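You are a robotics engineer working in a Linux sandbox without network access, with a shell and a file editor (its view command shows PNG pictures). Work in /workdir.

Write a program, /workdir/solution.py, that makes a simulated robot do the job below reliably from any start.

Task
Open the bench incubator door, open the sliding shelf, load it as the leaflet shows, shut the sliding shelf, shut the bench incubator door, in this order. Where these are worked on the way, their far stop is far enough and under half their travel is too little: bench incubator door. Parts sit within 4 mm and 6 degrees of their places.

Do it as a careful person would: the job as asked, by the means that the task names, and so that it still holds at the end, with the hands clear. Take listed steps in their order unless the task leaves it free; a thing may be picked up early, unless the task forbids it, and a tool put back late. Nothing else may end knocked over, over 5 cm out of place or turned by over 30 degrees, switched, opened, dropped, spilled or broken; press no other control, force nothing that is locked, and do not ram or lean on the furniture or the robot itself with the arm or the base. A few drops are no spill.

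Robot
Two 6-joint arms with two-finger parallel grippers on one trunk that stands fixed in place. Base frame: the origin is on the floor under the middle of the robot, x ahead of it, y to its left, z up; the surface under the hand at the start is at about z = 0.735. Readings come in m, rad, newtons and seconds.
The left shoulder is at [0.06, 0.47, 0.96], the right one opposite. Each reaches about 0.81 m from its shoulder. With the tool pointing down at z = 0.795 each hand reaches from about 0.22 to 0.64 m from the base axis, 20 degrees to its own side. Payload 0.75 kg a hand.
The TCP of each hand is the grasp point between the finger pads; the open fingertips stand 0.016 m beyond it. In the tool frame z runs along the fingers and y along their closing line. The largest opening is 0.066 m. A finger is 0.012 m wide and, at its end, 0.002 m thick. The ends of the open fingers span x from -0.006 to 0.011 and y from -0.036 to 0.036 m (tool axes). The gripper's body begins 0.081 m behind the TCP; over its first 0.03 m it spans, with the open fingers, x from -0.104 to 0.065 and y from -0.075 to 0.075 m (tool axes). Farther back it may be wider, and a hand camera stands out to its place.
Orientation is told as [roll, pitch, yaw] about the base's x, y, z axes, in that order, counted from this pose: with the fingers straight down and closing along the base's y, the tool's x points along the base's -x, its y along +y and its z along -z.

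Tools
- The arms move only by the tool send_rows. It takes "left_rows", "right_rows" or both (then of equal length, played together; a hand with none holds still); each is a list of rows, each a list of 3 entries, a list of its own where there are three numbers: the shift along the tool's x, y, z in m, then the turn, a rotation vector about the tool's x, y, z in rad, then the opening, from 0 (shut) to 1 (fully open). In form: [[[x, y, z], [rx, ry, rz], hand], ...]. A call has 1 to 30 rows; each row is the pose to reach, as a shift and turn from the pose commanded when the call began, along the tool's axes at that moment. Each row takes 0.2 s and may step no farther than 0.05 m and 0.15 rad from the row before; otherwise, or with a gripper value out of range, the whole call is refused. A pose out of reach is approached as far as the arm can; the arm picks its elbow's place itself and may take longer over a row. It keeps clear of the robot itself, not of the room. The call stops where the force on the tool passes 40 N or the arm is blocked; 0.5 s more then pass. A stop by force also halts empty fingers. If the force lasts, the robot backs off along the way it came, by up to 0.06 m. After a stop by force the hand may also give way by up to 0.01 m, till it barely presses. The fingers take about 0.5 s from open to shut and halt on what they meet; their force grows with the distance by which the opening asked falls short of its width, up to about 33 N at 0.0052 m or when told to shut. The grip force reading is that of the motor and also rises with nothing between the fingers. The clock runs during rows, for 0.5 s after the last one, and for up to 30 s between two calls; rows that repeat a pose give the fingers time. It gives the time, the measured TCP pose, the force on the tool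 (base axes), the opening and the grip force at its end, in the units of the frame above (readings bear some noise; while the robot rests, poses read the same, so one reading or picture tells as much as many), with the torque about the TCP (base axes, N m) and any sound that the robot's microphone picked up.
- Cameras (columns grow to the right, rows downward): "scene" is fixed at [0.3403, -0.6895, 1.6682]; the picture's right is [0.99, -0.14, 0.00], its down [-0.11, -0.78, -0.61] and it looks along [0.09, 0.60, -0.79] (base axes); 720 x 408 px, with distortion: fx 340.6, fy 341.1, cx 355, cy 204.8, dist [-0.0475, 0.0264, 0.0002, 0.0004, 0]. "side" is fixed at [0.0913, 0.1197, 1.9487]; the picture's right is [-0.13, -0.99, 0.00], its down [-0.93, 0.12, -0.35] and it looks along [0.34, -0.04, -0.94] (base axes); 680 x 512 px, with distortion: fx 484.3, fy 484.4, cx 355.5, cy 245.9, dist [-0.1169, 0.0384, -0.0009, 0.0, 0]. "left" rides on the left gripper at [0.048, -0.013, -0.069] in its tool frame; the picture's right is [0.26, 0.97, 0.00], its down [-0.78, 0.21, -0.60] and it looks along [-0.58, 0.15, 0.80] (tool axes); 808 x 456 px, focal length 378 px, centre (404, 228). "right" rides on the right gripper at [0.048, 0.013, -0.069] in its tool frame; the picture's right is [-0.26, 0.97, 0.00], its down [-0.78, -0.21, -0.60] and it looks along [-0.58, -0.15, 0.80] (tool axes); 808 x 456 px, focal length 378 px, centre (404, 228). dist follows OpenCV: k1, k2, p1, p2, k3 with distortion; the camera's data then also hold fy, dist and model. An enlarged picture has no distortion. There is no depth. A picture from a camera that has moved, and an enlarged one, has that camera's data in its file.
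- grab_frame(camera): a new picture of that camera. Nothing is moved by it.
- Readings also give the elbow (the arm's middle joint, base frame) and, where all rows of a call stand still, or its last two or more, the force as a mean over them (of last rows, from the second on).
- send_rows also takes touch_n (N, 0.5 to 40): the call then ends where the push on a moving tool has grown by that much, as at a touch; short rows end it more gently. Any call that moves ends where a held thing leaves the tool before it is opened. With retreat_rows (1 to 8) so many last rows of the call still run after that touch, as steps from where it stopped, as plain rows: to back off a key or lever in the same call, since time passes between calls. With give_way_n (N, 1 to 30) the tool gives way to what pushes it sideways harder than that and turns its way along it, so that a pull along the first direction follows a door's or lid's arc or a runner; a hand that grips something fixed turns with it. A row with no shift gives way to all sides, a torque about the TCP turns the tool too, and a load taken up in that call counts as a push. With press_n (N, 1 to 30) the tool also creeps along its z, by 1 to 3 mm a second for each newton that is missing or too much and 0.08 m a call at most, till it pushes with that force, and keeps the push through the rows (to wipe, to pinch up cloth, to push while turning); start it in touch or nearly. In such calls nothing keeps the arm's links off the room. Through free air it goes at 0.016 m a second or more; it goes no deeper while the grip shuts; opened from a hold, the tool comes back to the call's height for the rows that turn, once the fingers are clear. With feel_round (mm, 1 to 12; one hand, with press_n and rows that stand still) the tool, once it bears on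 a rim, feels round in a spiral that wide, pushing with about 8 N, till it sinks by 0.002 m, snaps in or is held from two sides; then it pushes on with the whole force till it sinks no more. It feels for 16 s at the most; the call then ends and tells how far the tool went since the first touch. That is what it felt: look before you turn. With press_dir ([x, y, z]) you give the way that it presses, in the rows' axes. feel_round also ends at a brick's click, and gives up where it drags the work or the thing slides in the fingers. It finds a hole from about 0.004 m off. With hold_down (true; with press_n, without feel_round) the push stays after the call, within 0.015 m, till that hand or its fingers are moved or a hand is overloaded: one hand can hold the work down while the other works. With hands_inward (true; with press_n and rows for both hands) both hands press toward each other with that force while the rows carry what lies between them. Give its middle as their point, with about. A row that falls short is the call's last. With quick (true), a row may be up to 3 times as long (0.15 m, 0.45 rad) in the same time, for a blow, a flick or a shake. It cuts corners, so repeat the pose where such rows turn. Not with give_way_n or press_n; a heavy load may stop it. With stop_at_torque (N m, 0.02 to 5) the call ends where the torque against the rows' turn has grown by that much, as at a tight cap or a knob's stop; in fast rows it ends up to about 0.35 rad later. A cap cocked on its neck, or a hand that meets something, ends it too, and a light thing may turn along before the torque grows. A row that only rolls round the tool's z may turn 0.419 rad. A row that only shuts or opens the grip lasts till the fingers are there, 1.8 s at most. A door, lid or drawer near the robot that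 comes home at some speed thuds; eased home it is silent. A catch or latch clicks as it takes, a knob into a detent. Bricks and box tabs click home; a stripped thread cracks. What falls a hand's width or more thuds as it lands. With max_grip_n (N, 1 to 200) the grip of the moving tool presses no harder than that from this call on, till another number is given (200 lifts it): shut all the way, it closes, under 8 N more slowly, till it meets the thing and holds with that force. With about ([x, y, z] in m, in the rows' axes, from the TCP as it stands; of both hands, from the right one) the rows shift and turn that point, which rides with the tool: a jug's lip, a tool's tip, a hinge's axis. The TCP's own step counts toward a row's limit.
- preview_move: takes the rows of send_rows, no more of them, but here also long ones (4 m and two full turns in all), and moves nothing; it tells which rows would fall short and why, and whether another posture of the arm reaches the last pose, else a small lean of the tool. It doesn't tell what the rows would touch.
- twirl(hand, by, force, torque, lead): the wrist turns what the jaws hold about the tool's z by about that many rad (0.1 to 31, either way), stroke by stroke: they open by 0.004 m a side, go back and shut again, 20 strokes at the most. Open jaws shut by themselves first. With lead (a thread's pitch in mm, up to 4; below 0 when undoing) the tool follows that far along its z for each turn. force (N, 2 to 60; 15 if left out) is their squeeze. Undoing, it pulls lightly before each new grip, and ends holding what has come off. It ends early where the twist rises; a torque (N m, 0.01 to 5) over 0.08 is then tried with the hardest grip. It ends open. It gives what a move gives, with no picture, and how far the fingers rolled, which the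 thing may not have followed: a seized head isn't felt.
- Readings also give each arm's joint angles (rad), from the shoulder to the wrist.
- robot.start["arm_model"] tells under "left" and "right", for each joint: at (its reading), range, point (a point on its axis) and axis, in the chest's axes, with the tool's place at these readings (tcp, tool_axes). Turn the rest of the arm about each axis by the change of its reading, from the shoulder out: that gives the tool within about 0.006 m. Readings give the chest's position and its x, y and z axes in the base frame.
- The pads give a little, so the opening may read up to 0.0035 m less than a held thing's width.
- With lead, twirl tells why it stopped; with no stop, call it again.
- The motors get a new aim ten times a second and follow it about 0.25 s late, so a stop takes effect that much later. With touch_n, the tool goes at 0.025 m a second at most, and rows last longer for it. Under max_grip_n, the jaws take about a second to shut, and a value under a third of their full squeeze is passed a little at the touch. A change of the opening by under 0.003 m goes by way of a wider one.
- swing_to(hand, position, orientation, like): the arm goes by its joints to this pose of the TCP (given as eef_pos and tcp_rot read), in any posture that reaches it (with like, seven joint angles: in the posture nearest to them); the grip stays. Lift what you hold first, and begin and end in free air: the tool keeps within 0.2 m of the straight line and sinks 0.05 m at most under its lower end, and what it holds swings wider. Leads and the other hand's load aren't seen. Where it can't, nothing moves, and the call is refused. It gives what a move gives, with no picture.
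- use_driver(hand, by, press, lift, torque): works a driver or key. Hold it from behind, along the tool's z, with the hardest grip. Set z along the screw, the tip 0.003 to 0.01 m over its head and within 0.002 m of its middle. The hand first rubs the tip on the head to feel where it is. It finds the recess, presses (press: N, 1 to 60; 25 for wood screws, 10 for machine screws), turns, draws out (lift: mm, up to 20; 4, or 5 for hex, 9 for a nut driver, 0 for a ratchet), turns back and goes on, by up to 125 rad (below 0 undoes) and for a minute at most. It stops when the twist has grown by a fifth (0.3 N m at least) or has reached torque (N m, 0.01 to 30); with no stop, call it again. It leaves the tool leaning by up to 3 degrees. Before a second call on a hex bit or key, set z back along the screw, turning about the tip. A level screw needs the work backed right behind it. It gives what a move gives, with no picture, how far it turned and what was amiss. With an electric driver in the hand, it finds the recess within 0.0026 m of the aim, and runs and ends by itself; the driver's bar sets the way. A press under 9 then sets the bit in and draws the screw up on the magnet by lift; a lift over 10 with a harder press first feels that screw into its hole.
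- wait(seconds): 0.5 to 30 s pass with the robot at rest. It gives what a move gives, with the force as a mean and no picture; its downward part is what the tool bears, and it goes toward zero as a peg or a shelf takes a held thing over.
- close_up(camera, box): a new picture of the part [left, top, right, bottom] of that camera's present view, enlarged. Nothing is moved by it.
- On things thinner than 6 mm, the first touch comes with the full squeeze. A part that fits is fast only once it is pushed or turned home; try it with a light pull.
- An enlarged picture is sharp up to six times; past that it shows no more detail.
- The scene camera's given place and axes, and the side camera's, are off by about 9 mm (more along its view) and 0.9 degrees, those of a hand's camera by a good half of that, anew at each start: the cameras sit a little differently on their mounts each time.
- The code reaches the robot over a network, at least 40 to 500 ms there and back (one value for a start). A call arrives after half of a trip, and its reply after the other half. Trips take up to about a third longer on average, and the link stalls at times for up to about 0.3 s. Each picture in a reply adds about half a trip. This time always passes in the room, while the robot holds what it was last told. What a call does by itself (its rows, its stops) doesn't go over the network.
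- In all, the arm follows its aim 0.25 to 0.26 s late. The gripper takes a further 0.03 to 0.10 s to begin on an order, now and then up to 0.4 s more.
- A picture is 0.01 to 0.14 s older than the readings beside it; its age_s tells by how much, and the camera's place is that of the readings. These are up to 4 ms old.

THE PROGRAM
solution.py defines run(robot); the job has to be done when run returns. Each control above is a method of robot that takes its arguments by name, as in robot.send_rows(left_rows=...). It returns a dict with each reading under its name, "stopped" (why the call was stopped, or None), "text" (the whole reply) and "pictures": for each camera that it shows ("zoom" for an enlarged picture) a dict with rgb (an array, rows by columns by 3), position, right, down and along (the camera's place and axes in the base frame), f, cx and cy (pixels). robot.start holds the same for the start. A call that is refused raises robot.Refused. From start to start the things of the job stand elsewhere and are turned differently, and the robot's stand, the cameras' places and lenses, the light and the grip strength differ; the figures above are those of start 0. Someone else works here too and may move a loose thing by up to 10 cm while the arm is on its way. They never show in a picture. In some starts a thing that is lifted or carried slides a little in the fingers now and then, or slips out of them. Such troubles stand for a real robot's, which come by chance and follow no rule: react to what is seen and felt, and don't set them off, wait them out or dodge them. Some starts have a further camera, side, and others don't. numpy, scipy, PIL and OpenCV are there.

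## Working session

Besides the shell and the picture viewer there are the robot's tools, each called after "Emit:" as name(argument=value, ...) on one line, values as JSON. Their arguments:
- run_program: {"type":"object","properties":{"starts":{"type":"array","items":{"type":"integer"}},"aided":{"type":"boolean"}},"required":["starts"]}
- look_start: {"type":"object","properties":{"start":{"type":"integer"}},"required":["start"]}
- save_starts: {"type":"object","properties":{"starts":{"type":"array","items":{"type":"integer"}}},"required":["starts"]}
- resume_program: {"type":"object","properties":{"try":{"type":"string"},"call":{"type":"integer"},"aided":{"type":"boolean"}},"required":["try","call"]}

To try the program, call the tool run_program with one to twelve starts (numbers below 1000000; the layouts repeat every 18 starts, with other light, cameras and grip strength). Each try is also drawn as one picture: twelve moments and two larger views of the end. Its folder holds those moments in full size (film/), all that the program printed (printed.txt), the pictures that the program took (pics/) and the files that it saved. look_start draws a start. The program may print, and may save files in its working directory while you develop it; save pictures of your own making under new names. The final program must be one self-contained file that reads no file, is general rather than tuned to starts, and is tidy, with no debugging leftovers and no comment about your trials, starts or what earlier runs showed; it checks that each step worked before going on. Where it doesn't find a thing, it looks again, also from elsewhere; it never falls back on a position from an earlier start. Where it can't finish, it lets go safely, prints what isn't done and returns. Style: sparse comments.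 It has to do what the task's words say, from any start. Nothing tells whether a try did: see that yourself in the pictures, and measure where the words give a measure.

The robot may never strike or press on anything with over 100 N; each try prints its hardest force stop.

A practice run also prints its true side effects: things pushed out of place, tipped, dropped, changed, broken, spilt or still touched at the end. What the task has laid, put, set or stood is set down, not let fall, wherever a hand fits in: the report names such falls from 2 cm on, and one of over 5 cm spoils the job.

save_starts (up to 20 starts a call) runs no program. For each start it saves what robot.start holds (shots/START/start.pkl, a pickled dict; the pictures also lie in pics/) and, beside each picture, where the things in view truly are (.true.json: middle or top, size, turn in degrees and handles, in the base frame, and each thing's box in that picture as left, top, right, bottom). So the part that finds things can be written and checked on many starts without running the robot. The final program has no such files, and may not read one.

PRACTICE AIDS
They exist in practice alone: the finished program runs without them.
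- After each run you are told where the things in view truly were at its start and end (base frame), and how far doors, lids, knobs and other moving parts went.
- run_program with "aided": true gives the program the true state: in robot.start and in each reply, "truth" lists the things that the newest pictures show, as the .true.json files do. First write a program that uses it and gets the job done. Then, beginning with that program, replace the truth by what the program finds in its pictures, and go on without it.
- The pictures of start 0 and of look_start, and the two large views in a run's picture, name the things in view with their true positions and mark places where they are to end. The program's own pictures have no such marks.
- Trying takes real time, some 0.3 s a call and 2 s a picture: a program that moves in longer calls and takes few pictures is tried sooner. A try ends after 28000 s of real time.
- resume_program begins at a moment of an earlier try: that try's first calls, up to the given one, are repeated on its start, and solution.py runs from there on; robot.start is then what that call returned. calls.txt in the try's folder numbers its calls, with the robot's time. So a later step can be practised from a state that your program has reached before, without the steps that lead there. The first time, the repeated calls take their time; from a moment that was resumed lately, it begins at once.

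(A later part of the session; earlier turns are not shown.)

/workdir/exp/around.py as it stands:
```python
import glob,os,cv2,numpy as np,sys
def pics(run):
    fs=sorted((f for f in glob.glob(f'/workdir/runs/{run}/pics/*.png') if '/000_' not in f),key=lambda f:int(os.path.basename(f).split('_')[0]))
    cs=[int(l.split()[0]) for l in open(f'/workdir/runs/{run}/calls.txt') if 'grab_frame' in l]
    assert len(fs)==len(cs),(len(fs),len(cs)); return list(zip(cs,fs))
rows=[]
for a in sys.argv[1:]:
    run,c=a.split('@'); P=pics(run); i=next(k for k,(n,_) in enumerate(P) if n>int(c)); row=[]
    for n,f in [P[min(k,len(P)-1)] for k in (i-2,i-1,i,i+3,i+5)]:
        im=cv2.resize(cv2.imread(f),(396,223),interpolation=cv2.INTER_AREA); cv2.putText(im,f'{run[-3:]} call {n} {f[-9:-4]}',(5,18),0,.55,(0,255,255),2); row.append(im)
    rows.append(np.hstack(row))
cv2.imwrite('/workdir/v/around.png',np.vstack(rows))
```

Emit:
run_program(starts=[344,348,349,350,351,352,353,354,355,356,357,358], aided=false)

```text
start 344: the program ran to its end; ended at 2065 s after 956 calls; force stops 0; side effects: none; picture: runs/043_start344/film.png
truly, at the start (base frame, m): bench incubator door middle [0.498, 0.011, 0.871], turned to 0.0 degrees (shut 0.0, open 150.0); sliding shelf middle [0.628, -0.003, 0.824], slid to 0.0 (shut 0.0, open 0.235); orange-capped flask middle [0.326, 0.399, 0.772], turned -82.0 degrees; blue-capped flask middle [0.339, 0.316, 0.772], turned -88.0 degrees; orange-capped flask middle [0.323, 0.235, 0.772], turned -88.0 degrees; blue-capped flask middle [0.452, 0.393, 0.772], turned -93.0 degrees; blue-capped flask middle [0.451, 0.319, 0.772], turned -86.0 degrees; orange-capped flask middle [0.443, 0.248, 0.772], turned -88.0 degrees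; dish carrier middle [0.288, -0.091, 0.752], turned -100.0 degrees; small culture dish middle [0.402, -0.231, 0.741], turned 145.0 degrees; small culture dish middle [0.334, -0.505, 0.741], turned 159.0 degrees; small culture dish middle [0.28, -0.198, 0.741], turned 67.0 degrees; small culture dish middle [0.456, -0.346, 0.741], turned 34.0 degrees; wick pan middle [0.371, 0.046, 0.747], turned 82.0 degrees; temperature logger middle [0.56, -0.271, 0.745], turned 107.0 degrees
truly, at the end (base frame, m): bench incubator door middle [0.498, 0.011, 0.871], turned to -0.0 degrees (shut 0.0, open 150.0); sliding shelf middle [0.628, -0.003, 0.824], slid to -0.0 (shut 0.0, open 0.235); orange-capped flask middle [0.597, -0.012, 0.888], turned -90.0 degrees; blue-capped flask middle [0.597, -0.099, 0.862], turned -90.0 degrees; orange-capped flask middle [0.597, -0.012, 0.862], turned -90.0 degrees; blue-capped flask middle [0.596, -0.099, 0.836], turned -90.0 degrees; blue-capped flask middle [0.597, -0.098, 0.888], turned -91.0 degrees; orange-capped flask middle [0.597, -0.013, 0.836], turned -90.0 degrees; dish carrier middle [0.611, 0.089, 0.84], turned 90.0 degrees; small culture dish middle [0.571, 0.111, 0.835], turned 158.0 degrees; small culture dish middle [0.57, 0.068, 0.835], turned 49.0 degrees; wick pan middle [0.691, -0.051, 0.835], turned -90.0 degrees; temperature logger middle [0.702, 0.089, 0.833], turned -89.0 degrees; light switch rocker middle [0.45, 0.645, 1.193], turned to 7.0 degrees (shut -7.0, open 7.0)
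truly, parts that move: bench incubator door turns from 0 (shut) to 150 (open) degrees: 0 at the start, 0 to 79.7 on the way, -0 at the end; sliding shelf slides from 0 (shut) to 235 (open) mm: 0 at the start, 0 to 197.6 on the way, -0 at the end; light switch rocker turns from -7 (shut) to 7 (open) degrees: 7 at the start, 7 to 7 on the way, 7 at the end

start 348: the program ran to its end; ended at 1774 s after 864 calls; force stops 0; side effects: none; picture: runs/043_start348/film.png
truly, at the start (base frame, m): bench incubator door middle [0.498, 0.061, 0.871], turned to 0.0 degrees (shut 0.0, open 150.0); sliding shelf middle [0.628, 0.047, 0.824], slid to 0.0 (shut 0.0, open 0.235); orange-capped flask middle [0.327, 0.449, 0.772], turned -93.0 degrees; blue-capped flask middle [0.324, 0.371, 0.772], turned -94.0 degrees; orange-capped flask middle [0.304, 0.294, 0.772], turned -102.0 degrees; blue-capped flask middle [0.446, 0.451, 0.772], turned -93.0 degrees; blue-capped flask middle [0.452, 0.369, 0.772], turned -86.0 degrees; orange-capped flask middle [0.48, 0.296, 0.772], turned -95.0 degrees; dish carrier middle [0.463, 0.064, 0.752], turned -71.0 degrees; small culture dish middle [0.368, -0.074, 0.741], turned -3.0 degrees; small culture dish middle [0.541, -0.282, 0.741], turned 65.0 degrees; small culture dish middle [0.593, -0.17, 0.741], turned -50.0 degrees; small culture dish middle [0.298, -0.4, 0.741], turned -136.0 degrees; wick pan middle [0.459, -0.166, 0.747], turned -171.0 degrees; temperature logger middle [0.363, -0.307, 0.745], turned -48.0 degrees
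truly, at the end (base frame, m): bench incubator door middle [0.498, 0.061, 0.871], turned to 0.1 degrees (shut 0.0, open 150.0); sliding shelf middle [0.628, 0.047, 0.824], slid to -0.0 (shut 0.0, open 0.235); orange-capped flask middle [0.597, 0.038, 0.888], turned -90.0 degrees; blue-capped flask middle [0.596, -0.047, 0.862], turned -91.0 degrees; orange-capped flask middle [0.597, 0.037, 0.836], turned -90.0 degrees; blue-capped flask middle [0.597, -0.048, 0.836], turned -91.0 degrees; blue-capped flask middle [0.596, -0.048, 0.888], turned -90.0 degrees; orange-capped flask middle [0.597, 0.038, 0.862], turned -90.0 degrees; dish carrier middle [0.609, 0.14, 0.84], turned -90.0 degrees; small culture dish middle [0.649, 0.163, 0.835], turned 163.0 degrees; small culture dish middle [0.649, 0.119, 0.835], turned 50.0 degrees; small culture dish middle [0.568, 0.161, 0.835], turned 175.0 degrees; small culture dish middle [0.568, 0.119, 0.835], turned 3.0 degrees; wick pan middle [0.691, -0.001, 0.835], turned 90.0 degrees; temperature logger middle [0.701, 0.14, 0.833], turned 90.0 degrees; light switch rocker middle [0.45, 0.695, 1.193], turned to 7.0 degrees (shut -7.0, open 7.0)
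truly, parts that move: bench incubator door turns from 0 (shut) to 150 (open) degrees: 0 at the start, 0 to 79.8 on the way, 0.1 at the end; sliding shelf slides from 0 (shut) to 235 (open) mm: 0 at the start, 0 to 198.9 on the way, -0 at the end; light switch rocker turns from -7 (shut) to 7 (open) degrees: 7 at the start, 7 to 7 on the way, 7 at the end

start 349: the program ran to its end; ended at 2143 s after 897 calls; force stops 0; side effects: none; picture: runs/043_start349/film.png
truly, at the start (base frame, m): bench incubator door middle [0.498, 0.061, 0.871], turned to 0.0 degrees (shut 0.0, open 150.0); sliding shelf middle [0.628, 0.047, 0.824], slid to 0.0 (shut 0.0, open 0.235); orange-capped flask middle [0.349, 0.449, 0.772], turned -90.0 degrees; blue-capped flask middle [0.324, 0.364, 0.772], turned -88.0 degrees; orange-capped flask middle [0.331, 0.29, 0.772], turned -86.0 degrees; blue-capped flask middle [0.461, 0.465, 0.772], turned 173.0 degrees; blue-capped flask middle [0.455, 0.355, 0.772], turned -89.0 degrees; orange-capped flask middle [0.451, 0.285, 0.772], turned -90.0 degrees; dish carrier middle [0.284, -0.169, 0.752], turned -160.0 degrees; small culture dish middle [0.433, -0.466, 0.741], turned 166.0 degrees; small culture dish middle [0.26, -0.382, 0.741], turned 90.0 degrees; small culture dish middle [0.368, -0.356, 0.741], turned -48.0 degrees; small culture dish middle [0.48, -0.142, 0.741], turned 168.0 degrees; wick pan middle [0.453, -0.247, 0.747], turned 170.0 degrees; temperature logger middle [0.41, -0.103, 0.745], turned 150.0 degrees
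truly, at the end (base frame, m): bench incubator door middle [0.498, 0.061, 0.871], turned to 0.0 degrees (shut 0.0, open 150.0); sliding shelf middle [0.628, 0.047, 0.824], slid to -0.0 (shut 0.0, open 0.235); orange-capped flask middle [0.597, 0.038, 0.888], turned -90.0 degrees; blue-capped flask middle [0.597, -0.049, 0.862], turned -90.0 degrees; orange-capped flask middle [0.597, 0.037, 0.836], turned -90.0 degrees; blue-capped flask middle [0.596, -0.048, 0.888], turned -90.0 degrees; blue-capped flask middle [0.597, -0.048, 0.836], turned -91.0 degrees; orange-capped flask middle [0.597, 0.038, 0.862], turned -90.0 degrees; dish carrier middle [0.611, 0.14, 0.84], turned 90.0 degrees; small culture dish middle [0.57, 0.118, 0.835], turned -179.0 degrees; small culture dish middle [0.652, 0.162, 0.835], turned -46.0 degrees; small culture dish middle [0.652, 0.117, 0.835], turned -154.0 degrees; small culture dish middle [0.57, 0.161, 0.835], turned -132.0 degrees; wick pan middle [0.691, -0.001, 0.835], turned -90.0 degrees; temperature logger middle [0.701, 0.139, 0.833], turned 90.0 degrees; light switch rocker middle [0.45, 0.695, 1.193], turned to 7.0 degrees (shut -7.0, open 7.0)
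truly, parts that move: bench incubator door turns from 0 (shut) to 150 (open) degrees: 0 at the start, 0 to 79.8 on the way, 0 at the end; sliding shelf slides from 0 (shut) to 235 (open) mm: 0 at the start, 0 to 198 on the way, -0 at the end; light switch rocker turns from -7 (shut) to 7 (open) degrees: 7 at the start, 7 to 7 on the way, 7 at the end

start 350: the program ran to its end; ended at 1696 s after 824 calls; force stops 0; side effects: none; picture: runs/043_start350/film.png
truly, at the start (base frame, m): bench incubator door middle [0.498, 0.011, 0.871], turned to 0.0 degrees (shut 0.0, open 150.0); sliding shelf middle [0.628, -0.003, 0.824], slid to 0.0 (shut 0.0, open 0.235); orange-capped flask middle [0.324, 0.404, 0.772], turned -87.0 degrees; blue-capped flask middle [0.325, 0.307, 0.772], turned -92.0 degrees; orange-capped flask middle [0.324, 0.235, 0.772], turned -88.0 degrees; blue-capped flask middle [0.438, 0.394, 0.772], turned -92.0 degrees; blue-capped flask middle [0.44, 0.314, 0.772], turned -79.0 degrees; orange-capped flask middle [0.446, 0.225, 0.772], turned -94.0 degrees; dish carrier middle [0.289, -0.263, 0.752], turned -77.0 degrees; small culture dish middle [0.384, 0.036, 0.741], turned -61.0 degrees; small culture dish middle [0.277, -0.493, 0.741], turned -117.0 degrees; small culture dish middle [0.315, -0.049, 0.741], turned 170.0 degrees; small culture dish middle [0.314, -0.125, 0.741], turned 1.0 degrees; wick pan middle [0.481, -0.319, 0.747], turned -162.0 degrees; temperature logger middle [0.47, -0.22, 0.745], turned 161.0 degrees
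truly, at the end (base frame, m): bench incubator door middle [0.498, 0.011, 0.871], turned to -0.0 degrees (shut 0.0, open 150.0); sliding shelf middle [0.628, -0.003, 0.824], slid to -0.0 (shut 0.0, open 0.235); orange-capped flask middle [0.596, -0.012, 0.888], turned -90.0 degrees; blue-capped flask middle [0.596, -0.099, 0.862], turned -90.0 degrees; orange-capped flask middle [0.597, -0.013, 0.836], turned -89.0 degrees; blue-capped flask middle [0.596, -0.098, 0.836], turned -92.0 degrees; blue-capped flask middle [0.597, -0.097, 0.888], turned -90.0 degrees; orange-capped flask middle [0.597, -0.013, 0.862], turned -90.0 degrees; dish carrier middle [0.609, 0.09, 0.84], turned 90.0 degrees; small culture dish middle [0.65, 0.112, 0.835], turned 58.0 degrees; small culture dish middle [0.65, 0.069, 0.835], turned -71.0 degrees; small culture dish middle [0.567, 0.069, 0.835], turned 1.0 degrees; wick pan middle [0.691, -0.051, 0.835], turned 90.0 degrees; light switch rocker middle [0.45, 0.645, 1.193], turned to 7.0 degrees (shut -7.0, open 7.0)
truly, parts that move: bench incubator door turns from 0 (shut) to 150 (open) degrees: 0 at the start, 0 to 79.9 on the way, -0 at the end; sliding shelf slides from 0 (shut) to 235 (open) mm: 0 at the start, 0 to 199.6 on the way, -0 at the end; light switch rocker turns from -7 (shut) to 7 (open) degrees: 7 at the start, 7 to 7 on the way, 7 at the end

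start 351: the program ran to its end; ended at 1679 s after 843 calls; force stops 0; side effects: none; picture: runs/043_start351/film.png
truly, at the start (base frame, m): bench incubator door middle [0.498, 0.061, 0.871], turned to 0.0 degrees (shut 0.0, open 150.0); sliding shelf middle [0.628, 0.047, 0.824], slid to 0.0 (shut 0.0, open 0.235); orange-capped flask middle [0.324, 0.454, 0.772], turned -87.0 degrees; blue-capped flask middle [0.336, 0.383, 0.772], turned -95.0 degrees; orange-capped flask middle [0.337, 0.291, 0.772], turned -93.0 degrees; blue-capped flask middle [0.452, 0.455, 0.772], turned -92.0 degrees; blue-capped flask middle [0.455, 0.352, 0.772], turned -91.0 degrees; orange-capped flask middle [0.451, 0.285, 0.772], turned -90.0 degrees; dish carrier middle [0.387, 0.08, 0.752], turned -91.0 degrees; small culture dish middle [0.242, -0.075, 0.741], turned -37.0 degrees; small culture dish middle [0.513, -0.341, 0.741], turned 112.0 degrees; small culture dish middle [0.384, -0.193, 0.741], turned -79.0 degrees; small culture dish middle [0.287, -0.238, 0.741], turned 175.0 degrees; wick pan middle [0.527, -0.193, 0.747], turned 28.0 degrees; temperature logger middle [0.25, -0.373, 0.745], turned 97.0 degrees
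truly, at the end (base frame, m): bench incubator door middle [0.498, 0.061, 0.871], turned to -0.0 degrees (shut 0.0, open 150.0); sliding shelf middle [0.628, 0.047, 0.824], slid to -0.0 (shut 0.0, open 0.235); orange-capped flask middle [0.596, 0.039, 0.888], turned -90.0 degrees; blue-capped flask middle [0.597, -0.048, 0.862], turned -91.0 degrees; orange-capped flask middle [0.597, 0.037, 0.836], turned -90.0 degrees; blue-capped flask middle [0.596, -0.049, 0.836], turned -89.0 degrees; blue-capped flask middle [0.597, -0.049, 0.888], turned -90.0 degrees; orange-capped flask middle [0.597, 0.038, 0.862], turned -90.0 degrees; dish carrier middle [0.611, 0.138, 0.84], turned 90.0 degrees; small culture dish middle [0.653, 0.159, 0.835], turned 144.0 degrees; small culture dish middle [0.653, 0.116, 0.835], turned 111.0 degrees; small culture dish middle [0.57, 0.159, 0.835], turned 116.0 degrees; small culture dish middle [0.57, 0.116, 0.835], turned 39.0 degrees; wick pan middle [0.692, -0.002, 0.835], turned 90.0 degrees; temperature logger middle [0.703, 0.14, 0.833], turned -90.0 degrees; light switch rocker middle [0.45, 0.695, 1.193], turned to 7.0 degrees (shut -7.0, open 7.0)
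truly, parts that move: bench incubator door turns from 0 (shut) to 150 (open) degrees: 0 at the start, 0 to 79.8 on the way, -0 at the end; sliding shelf slides from 0 (shut) to 235 (open) mm: 0 at the start, 0 to 198 on the way, -0 at the end; light switch rocker turns from -7 (shut) to 7 (open) degrees: 7 at the start, 7 to 7 on the way, 7 at the end

start 352: the program ran to its end; ended at 1992 s after 893 calls; force stops 0; side effects: none; picture: runs/043_start352/film.png
truly, at the start (base frame, m): bench incubator door middle [0.498, 0.061, 0.871], turned to 0.0 degrees (shut 0.0, open 150.0); sliding shelf middle [0.628, 0.047, 0.824], slid to 0.0 (shut 0.0, open 0.235); orange-capped flask middle [0.324, 0.454, 0.772], turned -87.0 degrees; blue-capped flask middle [0.332, 0.371, 0.772], turned -75.0 degrees; orange-capped flask middle [0.324, 0.285, 0.772], turned -88.0 degrees; blue-capped flask middle [0.449, 0.442, 0.772], turned -91.0 degrees; blue-capped flask middle [0.455, 0.353, 0.772], turned -89.0 degrees; orange-capped flask middle [0.451, 0.285, 0.772], turned -90.0 degrees; dish carrier middle [0.337, 0.088, 0.752], turned -172.0 degrees; small culture dish middle [0.293, -0.036, 0.741], turned -20.0 degrees; small culture dish middle [0.605, -0.411, 0.741], turned 14.0 degrees; small culture dish middle [0.393, -0.037, 0.741], turned -65.0 degrees; small culture dish middle [0.378, -0.304, 0.741], turned -33.0 degrees; wick pan middle [0.387, -0.205, 0.747], turned 19.0 degrees; temperature logger middle [0.523, -0.172, 0.745], turned 84.0 degrees
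truly, at the end (base frame, m): bench incubator door middle [0.498, 0.061, 0.871], turned to -0.0 degrees (shut 0.0, open 150.0); sliding shelf middle [0.628, 0.047, 0.824], slid to -0.0 (shut 0.0, open 0.235); orange-capped flask middle [0.596, 0.039, 0.888], turned -90.0 degrees; blue-capped flask middle [0.597, -0.048, 0.862], turned -90.0 degrees; orange-capped flask middle [0.597, 0.038, 0.836], turned -90.0 degrees; blue-capped flask middle [0.597, -0.048, 0.836], turned -90.0 degrees; blue-capped flask middle [0.596, -0.048, 0.888], turned -90.0 degrees; orange-capped flask middle [0.596, 0.039, 0.862], turned -90.0 degrees; dish carrier middle [0.609, 0.14, 0.84], turned 90.0 degrees; small culture dish middle [0.649, 0.119, 0.835], turned 146.0 degrees; small culture dish middle [0.567, 0.162, 0.835], turned 134.0 degrees; small culture dish middle [0.649, 0.162, 0.835], turned 10.0 degrees; small culture dish middle [0.567, 0.119, 0.835], turned -18.0 degrees; wick pan middle [0.691, -0.001, 0.835], turned 90.0 degrees; temperature logger middle [0.703, 0.14, 0.833], turned 90.0 degrees; leaflet middle [0.64, 0.458, 0.868], turned -86.0 degrees
truly, parts that move: bench incubator door turns from 0 (shut) to 150 (open) degrees: 0 at the start, 0 to 79.7 on the way, -0 at the end; sliding shelf slides from 0 (shut) to 235 (open) mm: 0 at the start, 0 to 197.5 on the way, -0 at the end

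start 353: the program ran to its end; ended at 1869 s after 910 calls; force stops 0; side effects: none; picture: runs/043_start353/film.png
truly, at the start (base frame, m): bench incubator door middle [0.498, 0.061, 0.871], turned to 0.0 degrees (shut 0.0, open 150.0); sliding shelf middle [0.628, 0.047, 0.824], slid to 0.0 (shut 0.0, open 0.235); orange-capped flask middle [0.324, 0.454, 0.772], turned -87.0 degrees; blue-capped flask middle [0.314, 0.362, 0.772], turned -97.0 degrees; orange-capped flask middle [0.324, 0.285, 0.772], turned -88.0 degrees; blue-capped flask middle [0.452, 0.455, 0.772], turned -92.0 degrees; blue-capped flask middle [0.462, 0.376, 0.772], turned 67.0 degrees; orange-capped flask middle [0.451, 0.285, 0.772], turned -90.0 degrees; dish carrier middle [0.287, -0.181, 0.752], turned 135.0 degrees; small culture dish middle [0.533, -0.273, 0.741], turned -4.0 degrees; small culture dish middle [0.278, 0.062, 0.741], turned -166.0 degrees; small culture dish middle [0.372, -0.403, 0.741], turned 108.0 degrees; small culture dish middle [0.438, -0.323, 0.741], turned -14.0 degrees; wick pan middle [0.461, -0.153, 0.747], turned 100.0 degrees; temperature logger middle [0.477, -0.47, 0.745], turned 108.0 degrees
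truly, at the end (base frame, m): bench incubator door middle [0.498, 0.061, 0.871], turned to -0.0 degrees (shut 0.0, open 150.0); sliding shelf middle [0.628, 0.047, 0.824], slid to -0.0 (shut 0.0, open 0.235); orange-capped flask middle [0.596, 0.037, 0.888], turned -90.0 degrees; blue-capped flask middle [0.597, -0.049, 0.862], turned -90.0 degrees; orange-capped flask middle [0.597, 0.037, 0.862], turned -90.0 degrees; blue-capped flask middle [0.596, -0.049, 0.836], turned -90.0 degrees; blue-capped flask middle [0.596, -0.048, 0.888], turned -91.0 degrees; orange-capped flask middle [0.597, 0.037, 0.836], turned -90.0 degrees; dish carrier middle [0.61, 0.14, 0.84], turned 90.0 degrees; small culture dish middle [0.569, 0.118, 0.835], turned 116.0 degrees; small culture dish middle [0.651, 0.161, 0.835], turned -48.0 degrees; small culture dish middle [0.569, 0.161, 0.835], turned 63.0 degrees; small culture dish middle [0.651, 0.118, 0.835], turned 1.0 degrees; wick pan middle [0.691, -0.001, 0.835], turned -90.0 degrees; temperature logger middle [0.702, 0.139, 0.833], turned -89.0 degrees; light switch rocker middle [0.45, 0.695, 1.193], turned to 7.0 degrees (shut -7.0, open 7.0)
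truly, parts that move: bench incubator door turns from 0 (shut) to 150 (open) degrees: 0 at the start, 0 to 79.8 on the way, -0 at the end; sliding shelf slides from 0 (shut) to 235 (open) mm: 0 at the start, 0 to 198.4 on the way, -0 at the end; light switch rocker turns from -7 (shut) to 7 (open) degrees: 7 at the start, 7 to 7 on the way, 7 at the end

start 354: the program ran to its end; ended at 2254 s after 1131 calls; force stops 0; side effects: none; picture: runs/043_start354/film.png
truly, at the start (base frame, m): bench incubator door middle [0.498, 0.011, 0.871], turned to 0.0 degrees (shut 0.0, open 150.0); sliding shelf middle [0.628, -0.003, 0.824], slid to 0.0 (shut 0.0, open 0.235); orange-capped flask middle [0.323, 0.405, 0.772], turned -87.0 degrees; blue-capped flask middle [0.332, 0.31, 0.772], turned -84.0 degrees; orange-capped flask middle [0.323, 0.235, 0.772], turned -88.0 degrees; blue-capped flask middle [0.46, 0.401, 0.772], turned -94.0 degrees; blue-capped flask middle [0.449, 0.321, 0.772], turned -89.0 degrees; orange-capped flask middle [0.451, 0.235, 0.772], turned -90.0 degrees; dish carrier middle [0.405, -0.1, 0.752], turned 96.0 degrees; small culture dish middle [0.313, -0.29, 0.741], turned -148.0 degrees; small culture dish middle [0.263, -0.178, 0.741], turned -15.0 degrees; small culture dish middle [0.546, -0.296, 0.741], turned 9.0 degrees; small culture dish middle [0.524, -0.496, 0.741], turned 55.0 degrees; wick pan middle [0.443, -0.304, 0.747], turned 89.0 degrees; temperature logger middle [0.344, -0.465, 0.745], turned 2.0 degrees
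truly, at the end (base frame, m): bench incubator door middle [0.498, 0.011, 0.871], turned to 0.0 degrees (shut 0.0, open 150.0); sliding shelf middle [0.628, -0.003, 0.824], slid to -0.0 (shut 0.0, open 0.235); orange-capped flask middle [0.597, -0.011, 0.888], turned -91.0 degrees; blue-capped flask middle [0.597, -0.098, 0.888], turned -90.0 degrees; orange-capped flask middle [0.596, -0.011, 0.862], turned -90.0 degrees; blue-capped flask middle [0.597, -0.097, 0.836], turned -90.0 degrees; blue-capped flask middle [0.596, -0.098, 0.862], turned -90.0 degrees; orange-capped flask middle [0.597, -0.012, 0.836], turned -90.0 degrees; dish carrier middle [0.61, 0.09, 0.84], turned 90.0 degrees; small culture dish middle [0.651, 0.068, 0.835], turned -57.0 degrees; small culture dish middle [0.652, 0.112, 0.835], turned 72.0 degrees; small culture dish middle [0.568, 0.069, 0.835], turned 95.0 degrees; wick pan middle [0.691, -0.051, 0.835], turned -90.0 degrees; temperature logger middle [0.702, 0.089, 0.833], turned 90.0 degrees; light switch rocker middle [0.45, 0.645, 1.193], turned to 7.0 degrees (shut -7.0, open 7.0)
truly, parts that move: bench incubator door turns from 0 (shut) to 150 (open) degrees: 0 at the start, 0 to 79.8 on the way, 0 at the end; sliding shelf slides from 0 (shut) to 235 (open) mm: 0 at the start, 0 to 198.3 on the way, -0 at the end; light switch rocker turns from -7 (shut) to 7 (open) degrees: 7 at the start, 7 to 7 on the way, 7 at the end

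start 355: the program ran to its end; ended at 2124 s after 888 calls; force stops 0; side effects: none; picture: runs/043_start355/film.png
truly, at the start (base frame, m): bench incubator door middle [0.498, 0.061, 0.871], turned to 0.0 degrees (shut 0.0, open 150.0); sliding shelf middle [0.628, 0.047, 0.824], slid to 0.0 (shut 0.0, open 0.235); orange-capped flask middle [0.32, 0.452, 0.772], turned -86.0 degrees; blue-capped flask middle [0.322, 0.369, 0.772], turned -95.0 degrees; orange-capped flask middle [0.32, 0.279, 0.772], turned 116.0 degrees; blue-capped flask middle [0.441, 0.446, 0.772], turned -94.0 degrees; blue-capped flask middle [0.443, 0.371, 0.772], turned -84.0 degrees; orange-capped flask middle [0.451, 0.285, 0.772], turned -90.0 degrees; dish carrier middle [0.349, 0.145, 0.752], turned -174.0 degrees; small culture dish middle [0.433, -0.028, 0.741], turned 11.0 degrees; small culture dish middle [0.29, -0.37, 0.741], turned -44.0 degrees; small culture dish middle [0.434, -0.229, 0.741], turned 31.0 degrees; small culture dish middle [0.466, 0.044, 0.741], turned 8.0 degrees; wick pan middle [0.595, -0.354, 0.747], turned -71.0 degrees; temperature logger middle [0.511, -0.157, 0.745], turned -151.0 degrees
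truly, at the end (base frame, m): bench incubator door middle [0.498, 0.061, 0.871], turned to -0.0 degrees (shut 0.0, open 150.0); sliding shelf middle [0.628, 0.047, 0.824], slid to -0.0 (shut 0.0, open 0.235); orange-capped flask middle [0.597, 0.039, 0.888], turned -90.0 degrees; blue-capped flask middle [0.597, -0.049, 0.862], turned -90.0 degrees; orange-capped flask middle [0.596, 0.038, 0.862], turned -90.0 degrees; blue-capped flask middle [0.597, -0.048, 0.888], turned -90.0 degrees; orange-capped flask middle [0.596, 0.038, 0.836], turned -90.0 degrees; dish carrier middle [0.61, 0.138, 0.84], turned 90.0 degrees; small culture dish middle [0.569, 0.116, 0.835], turned 137.0 degrees; small culture dish middle [0.651, 0.16, 0.835], turned -6.0 degrees; wick pan middle [0.692, -0.003, 0.835], turned -90.0 degrees; temperature logger middle [0.702, 0.139, 0.833], turned -90.0 degrees; light switch rocker middle [0.45, 0.695, 1.193], turned to 7.0 degrees (shut -7.0, open 7.0)
truly, parts that move: bench incubator door turns from 0 (shut) to 150 (open) degrees: 0 at the start, 0 to 79.9 on the way, -0 at the end; sliding shelf slides from 0 (shut) to 235 (open) mm: 0 at the start, 0 to 200 on the way, -0 at the end; light switch rocker turns from -7 (shut) to 7 (open) degrees: 7 at the start, 7 to 7 on the way, 7 at the end

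start 356: the program ran to its end; ended at 2282 s after 1049 calls; force stops 0; side effects: none; picture: runs/043_start356/film.png
truly, at the start (base frame, m): bench incubator door middle [0.498, 0.011, 0.871], turned to 0.0 degrees (shut 0.0, open 150.0); sliding shelf middle [0.628, -0.003, 0.824], slid to 0.0 (shut 0.0, open 0.235); orange-capped flask middle [0.337, 0.395, 0.772], turned -89.0 degrees; blue-capped flask middle [0.342, 0.319, 0.772], turned -97.0 degrees; orange-capped flask middle [0.34, 0.243, 0.772], turned -93.0 degrees; blue-capped flask middle [0.452, 0.405, 0.772], turned -92.0 degrees; blue-capped flask middle [0.486, 0.317, 0.772], turned 99.0 degrees; orange-capped flask middle [0.451, 0.235, 0.772], turned -90.0 degrees; dish carrier middle [0.324, -0.188, 0.752], turned -137.0 degrees; small culture dish middle [0.623, -0.252, 0.741], turned 62.0 degrees; small culture dish middle [0.34, -0.339, 0.741], turned -34.0 degrees; small culture dish middle [0.271, -0.481, 0.741], turned -34.0 degrees; small culture dish middle [0.478, -0.244, 0.741], turned -107.0 degrees; wick pan middle [0.323, 0.064, 0.747], turned 164.0 degrees; temperature logger middle [0.457, -0.166, 0.745], turned -82.0 degrees
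truly, at the end (base frame, m): bench incubator door middle [0.498, 0.011, 0.871], turned to -0.0 degrees (shut 0.0, open 150.0); sliding shelf middle [0.628, -0.003, 0.824], slid to -0.0 (shut 0.0, open 0.235); orange-capped flask middle [0.597, -0.013, 0.888], turned -90.0 degrees; blue-capped flask middle [0.597, -0.099, 0.862], turned -90.0 degrees; orange-capped flask middle [0.597, -0.013, 0.836], turned -90.0 degrees; blue-capped flask middle [0.597, -0.098, 0.836], turned -90.0 degrees; blue-capped flask middle [0.596, -0.099, 0.888], turned -90.0 degrees; orange-capped flask middle [0.597, -0.013, 0.862], turned -90.0 degrees; dish carrier middle [0.609, 0.088, 0.84], turned -90.0 degrees; small culture dish middle [0.65, 0.066, 0.835], turned 74.0 degrees; small culture dish middle [0.569, 0.066, 0.835], turned 85.0 degrees; small culture dish middle [0.568, 0.109, 0.835], turned 56.0 degrees; small culture dish middle [0.65, 0.109, 0.835], turned 147.0 degrees; wick pan middle [0.691, -0.052, 0.835], turned -90.0 degrees; temperature logger middle [0.701, 0.088, 0.833], turned 90.0 degrees
truly, parts that move: bench incubator door turns from 0 (shut) to 150 (open) degrees: 0 at the start, 0 to 79.6 on the way, -0 at the end; sliding shelf slides from 0 (shut) to 235 (open) mm: 0 at the start, 0 to 195.6 on the way, -0 at the end

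start 357: the program ran to its end; ended at 1915 s after 870 calls; force stops 1, the hardest at 40 N; side effects: none; picture: runs/043_start357/film.png
truly, at the start (base frame, m): bench incubator door middle [0.498, 0.011, 0.871], turned to 0.0 degrees (shut 0.0, open 150.0); sliding shelf middle [0.628, -0.003, 0.824], slid to 0.0 (shut 0.0, open 0.235); orange-capped flask middle [0.331, 0.411, 0.772], turned 106.0 degrees; blue-capped flask middle [0.324, 0.321, 0.772], turned -94.0 degrees; orange-capped flask middle [0.324, 0.235, 0.772], turned -88.0 degrees; blue-capped flask middle [0.448, 0.399, 0.772], turned -93.0 degrees; blue-capped flask middle [0.445, 0.316, 0.772], turned -78.0 degrees; orange-capped flask middle [0.459, 0.238, 0.772], turned -88.0 degrees; dish carrier middle [0.325, -0.242, 0.752], turned -79.0 degrees; small culture dish middle [0.49, -0.418, 0.741], turned -63.0 degrees; small culture dish middle [0.369, -0.371, 0.741], turned -126.0 degrees; small culture dish middle [0.42, -0.518, 0.741], turned 0.0 degrees; small culture dish middle [0.44, -0.142, 0.741], turned 171.0 degrees; wick pan middle [0.486, -0.274, 0.747], turned 75.0 degrees; temperature logger middle [0.321, -0.03, 0.745], turned -64.0 degrees
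truly, at the end (base frame, m): bench incubator door middle [0.498, 0.011, 0.871], turned to 0.0 degrees (shut 0.0, open 150.0); sliding shelf middle [0.628, -0.003, 0.824], slid to -0.0 (shut 0.0, open 0.235); orange-capped flask middle [0.597, -0.013, 0.862], turned -90.0 degrees; blue-capped flask middle [0.596, -0.098, 0.862], turned -90.0 degrees; orange-capped flask middle [0.597, -0.012, 0.888], turned -90.0 degrees; blue-capped flask middle [0.597, -0.099, 0.836], turned -90.0 degrees; blue-capped flask middle [0.596, -0.098, 0.888], turned -90.0 degrees; orange-capped flask middle [0.596, -0.013, 0.836], turned -90.0 degrees; dish carrier middle [0.609, 0.089, 0.84], turned -90.0 degrees; small culture dish middle [0.567, 0.067, 0.835], turned 27.0 degrees; small culture dish middle [0.65, 0.11, 0.835], turned 36.0 degrees; small culture dish middle [0.567, 0.111, 0.835], turned -180.0 degrees; small culture dish middle [0.649, 0.067, 0.835], turned 10.0 degrees; wick pan middle [0.692, -0.051, 0.835], turned -90.0 degrees; temperature logger middle [0.701, 0.09, 0.833], turned 90.0 degrees; light switch rocker middle [0.45, 0.645, 1.193], turned to 7.0 degrees (shut -7.0, open 7.0)
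truly, parts that move: bench incubator door turns from 0 (shut) to 150 (open) degrees: 0 at the start, 0 to 79.7 on the way, 0 at the end; sliding shelf slides from 0 (shut) to 235 (open) mm: 0 at the start, 0 to 197.3 on the way, -0 at the end; light switch rocker turns from -7 (shut) to 7 (open) degrees: 7 at the start, 7 to 7 on the way, 7 at the end

start 358: the program ran to its end; ended at 1782 s after 839 calls; force stops 0; side effects: none; picture: runs/043_start358/film.png
truly, at the start (base frame, m): bench incubator door middle [0.498, 0.011, 0.871], turned to 0.0 degrees (shut 0.0, open 150.0); sliding shelf middle [0.628, -0.003, 0.824], slid to 0.0 (shut 0.0, open 0.235); orange-capped flask middle [0.323, 0.405, 0.772], turned -87.0 degrees; blue-capped flask middle [0.332, 0.318, 0.772], turned -106.0 degrees; orange-capped flask middle [0.338, 0.233, 0.772], turned -96.0 degrees; blue-capped flask middle [0.441, 0.405, 0.772], turned -91.0 degrees; blue-capped flask middle [0.452, 0.325, 0.772], turned -84.0 degrees; orange-capped flask middle [0.453, 0.245, 0.772], turned -94.0 degrees; dish carrier middle [0.349, -0.069, 0.752], turned -177.0 degrees; small culture dish middle [0.575, -0.325, 0.741], turned -36.0 degrees; small culture dish middle [0.579, -0.226, 0.741], turned -50.0 degrees; small culture dish middle [0.455, -0.338, 0.741], turned 146.0 degrees; small culture dish middle [0.31, -0.5, 0.741], turned 104.0 degrees; wick pan middle [0.418, 0.095, 0.747], turned -160.0 degrees; temperature logger middle [0.485, -0.062, 0.745], turned -102.0 degrees
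truly, at the end (base frame, m): bench incubator door middle [0.498, 0.011, 0.871], turned to 0.0 degrees (shut 0.0, open 150.0); sliding shelf middle [0.628, -0.003, 0.824], slid to -0.0 (shut 0.0, open 0.235); orange-capped flask middle [0.596, -0.013, 0.888], turned -90.0 degrees; blue-capped flask middle [0.596, -0.097, 0.862], turned -90.0 degrees; orange-capped flask middle [0.597, -0.012, 0.836], turned -89.0 degrees; blue-capped flask middle [0.598, -0.099, 0.836], turned -90.0 degrees; blue-capped flask middle [0.597, -0.099, 0.888], turned -90.0 degrees; orange-capped flask middle [0.597, -0.012, 0.862], turned -90.0 degrees; dish carrier middle [0.611, 0.088, 0.84], turned 90.0 degrees; small culture dish middle [0.652, 0.066, 0.835], turned 159.0 degrees; small culture dish middle [0.57, 0.109, 0.835], turned -111.0 degrees; small culture dish middle [0.652, 0.11, 0.835], turned 57.0 degrees; small culture dish middle [0.57, 0.067, 0.835], turned -31.0 degrees; wick pan middle [0.691, -0.051, 0.835], turned -90.0 degrees; temperature logger middle [0.702, 0.088, 0.833], turned -90.0 degrees
truly, parts that move: bench incubator door turns from 0 (shut) to 150 (open) degrees: 0 at the start, 0 to 79.6 on the way, 0 at the end; sliding shelf slides from 0 (shut) to 235 (open) mm: 0 at the start, 0 to 195.5 on the way, -0 at the end
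```

```bash
cd /workdir; wc -c runs/043_*/printed.txt; grep -n swing_to runs/043_*/calls.txt | awk -F: '$2>60'; cat > exp/q5.py <<'EOF'
import glob,os,cv2,json,numpy as np,sys
rows=[]
for run in sys.argv[1:]:
    fs=sorted((f for f in glob.glob(f'/workdir/runs/{run}/pics/*.png') if '/000_' not in f),key=lambda f:int(os.path.basename(f).split('_')[0]))
    row=[]
    for f in [fs[k] for k in (-10,-7,-4)]:
        im=cv2.resize(cv2.imread(f),(646,365),interpolation=cv2.INTER_AREA); cv2.putText(im,f'{run[-3:]} {os.path.basename(f)}',(5,18),0,.55,(0,255,255),2); row.append(im)
    rows.append(np.hstack(row))
cv2.imwrite('/workdir/v/ends043.png',np.vstack(rows))
EOF
python3 exp/q5.py 043_start344 043_start350 043_start354 043_start355
```

```text
0 runs/043_start344/printed.txt
0 runs/043_start348/printed.txt
0 runs/043_start349/printed.txt
0 runs/043_start350/printed.txt
0 runs/043_start351/printed.txt
0 runs/043_start352/printed.txt
0 runs/043_start353/printed.txt
0 runs/043_start354/printed.txt
0 runs/043_start355/printed.txt
0 runs/043_start356/printed.txt
0 runs/043_start357/printed.txt
0 runs/043_start358/printed.txt
0 total
runs/043_start353/calls.txt:408:408 871.8 s swing_to
runs/043_start355/calls.txt:737:737 1768.5 s swing_to
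runs/043_start357/calls.txt:805:805 1795.3 s swing_to
```

View /workdir/v/ends043.png

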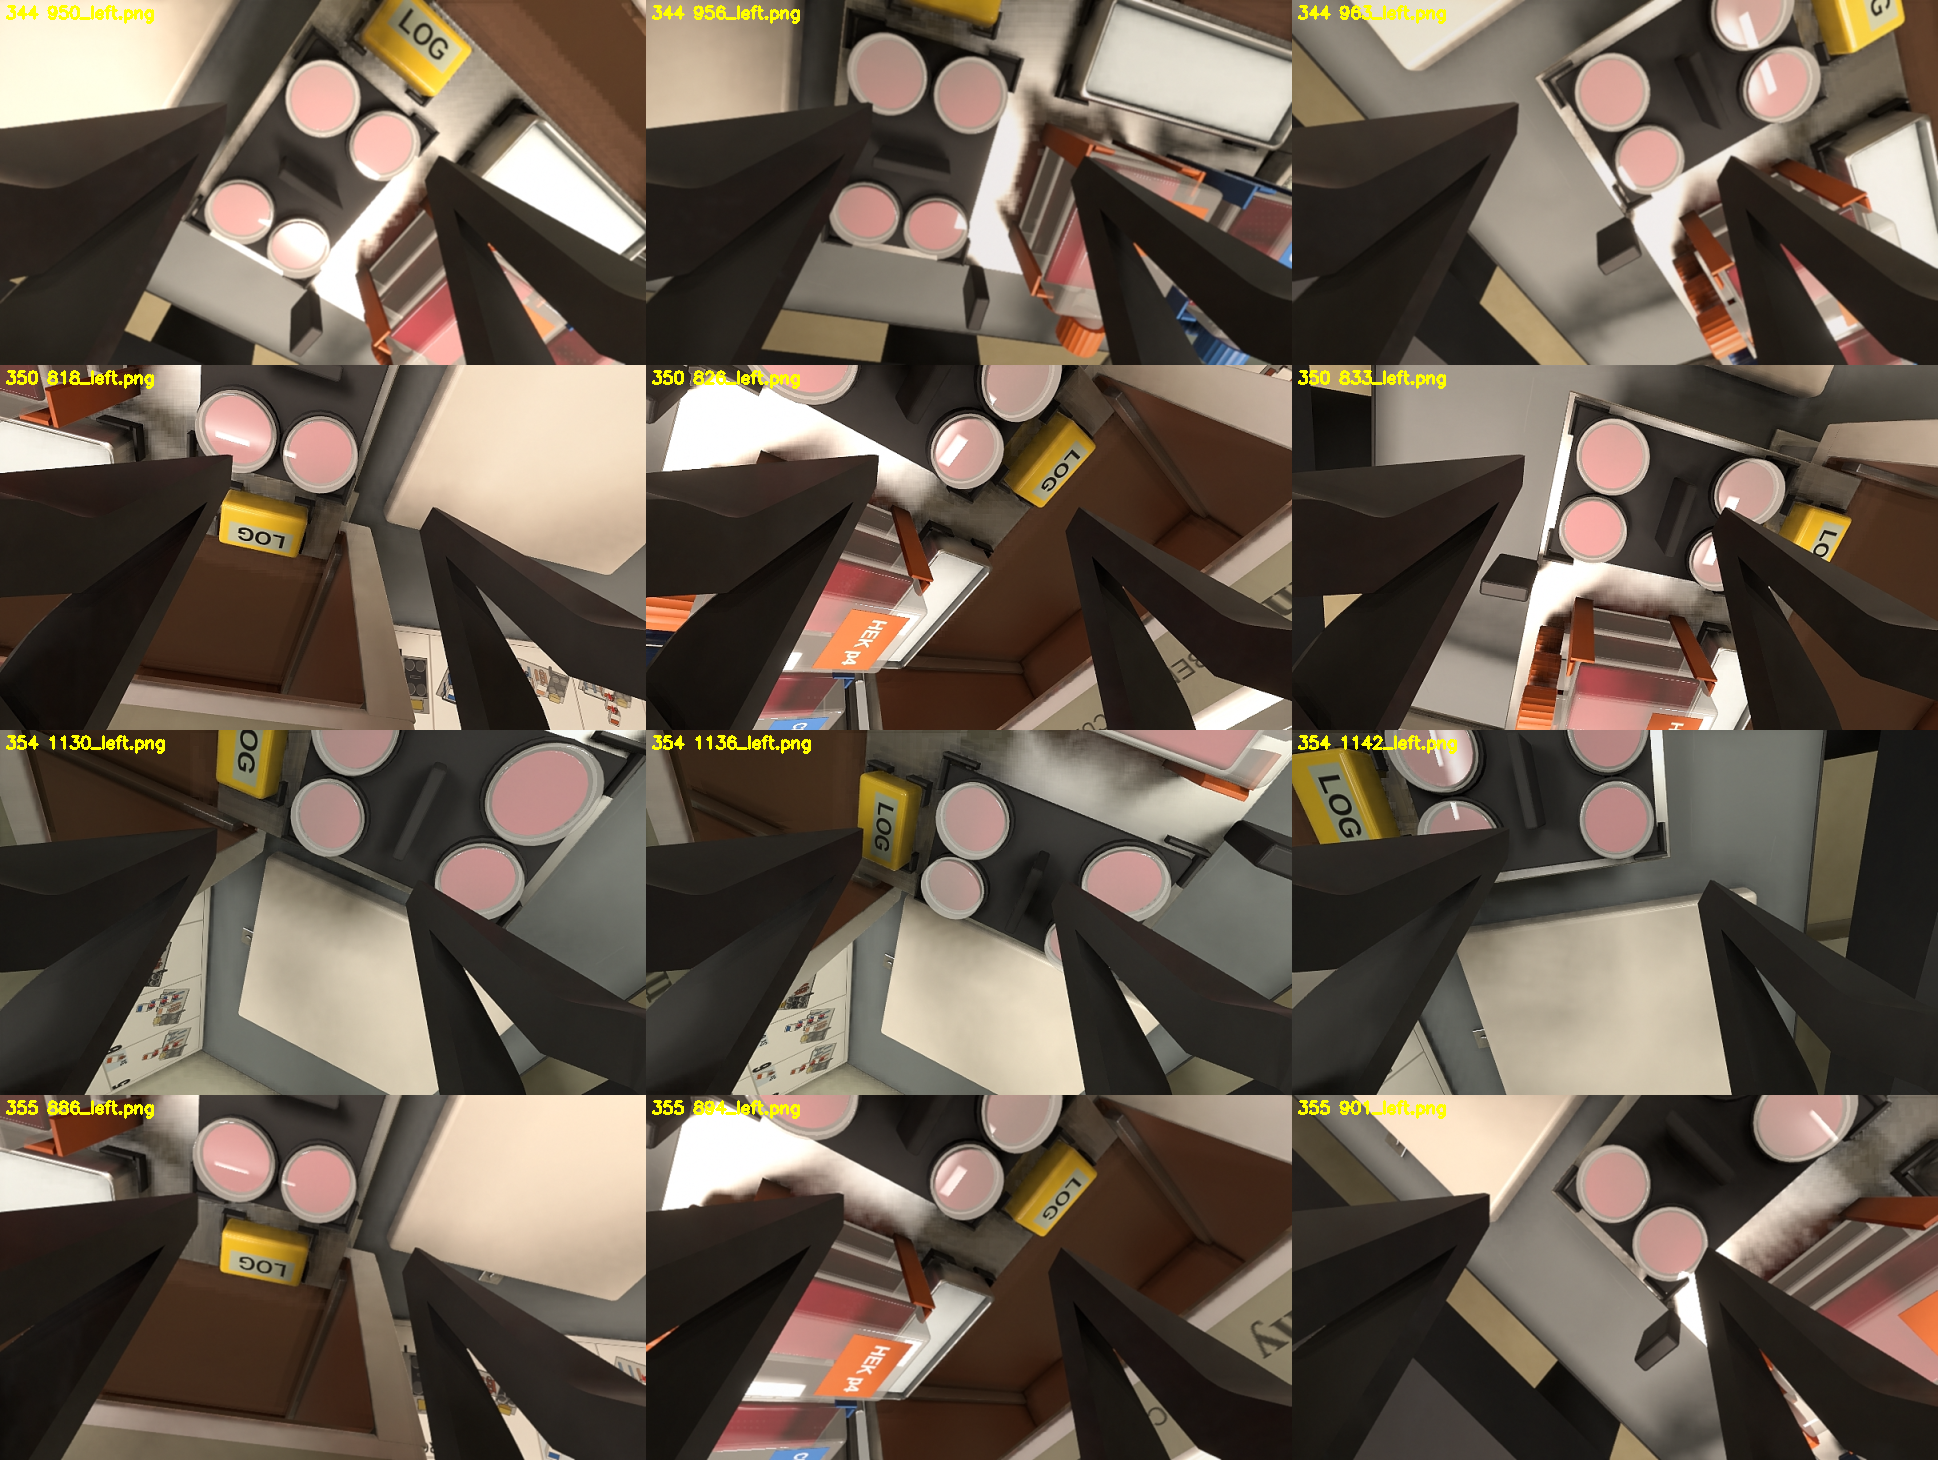

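```bash
cd /workdir; python3 exp/around.py 043_start353@408 043_start355@737 043_start357@805; sed -n 795,812p runs/043_start357/calls.txt; cat > exp/q6.py <<'EOF'
import glob,os,cv2,numpy as np,sys
for run in sys.argv[1:]:
    fs=sorted((f for f in glob.glob(f'/workdir/runs/{run}/pics/*.png') if '/000_' not in f),key=lambda f:int(os.path.basename(f).split('_')[0]))
    cs=[int(l.split()[0]) for l in open(f'/workdir/runs/{run}/calls.txt') if 'grab_frame' in l]
    ims=[]
    for c,f in list(zip(cs,fs))[38:-10]:
        im=cv2.resize(cv2.imread(f)[:360,130:680],(122,80),interpolation=cv2.INTER_AREA); cv2.putText(im,f'{c}',(2,12),0,.4,(0,255,255),1); ims.append(im)
    while len(ims)%16: ims.append(ims[0]*0)
    cv2.imwrite(f'/workdir/v/all_{run}.png',np.vstack([np.hstack(ims[i:i+16]) for i in range(0,len(ims),16)]))
EOF
python3 exp/q6.py 043_start354 043_start356
```

```text
795 1784.1 s send_rows
796 1785.2 s send_rows
797 1786.3 s send_rows
798 1787.5 s send_rows
799 1788.6 s send_rows
800 1789.8 s send_rows
801 1790.9 s send_rows
802 1792.0 s send_rows
803 1793.1 s send_rows
804 1794.3 s send_rows
805 1795.3 s swing_to
806 1796.2 s send_rows
807 1797.4 s send_rows
808 1799.7 s send_rows
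809 1800.7 s send_rows
810 1801.6 s send_rows
811 1803.1 s send_rows
812 1805.4 s send_rows
```

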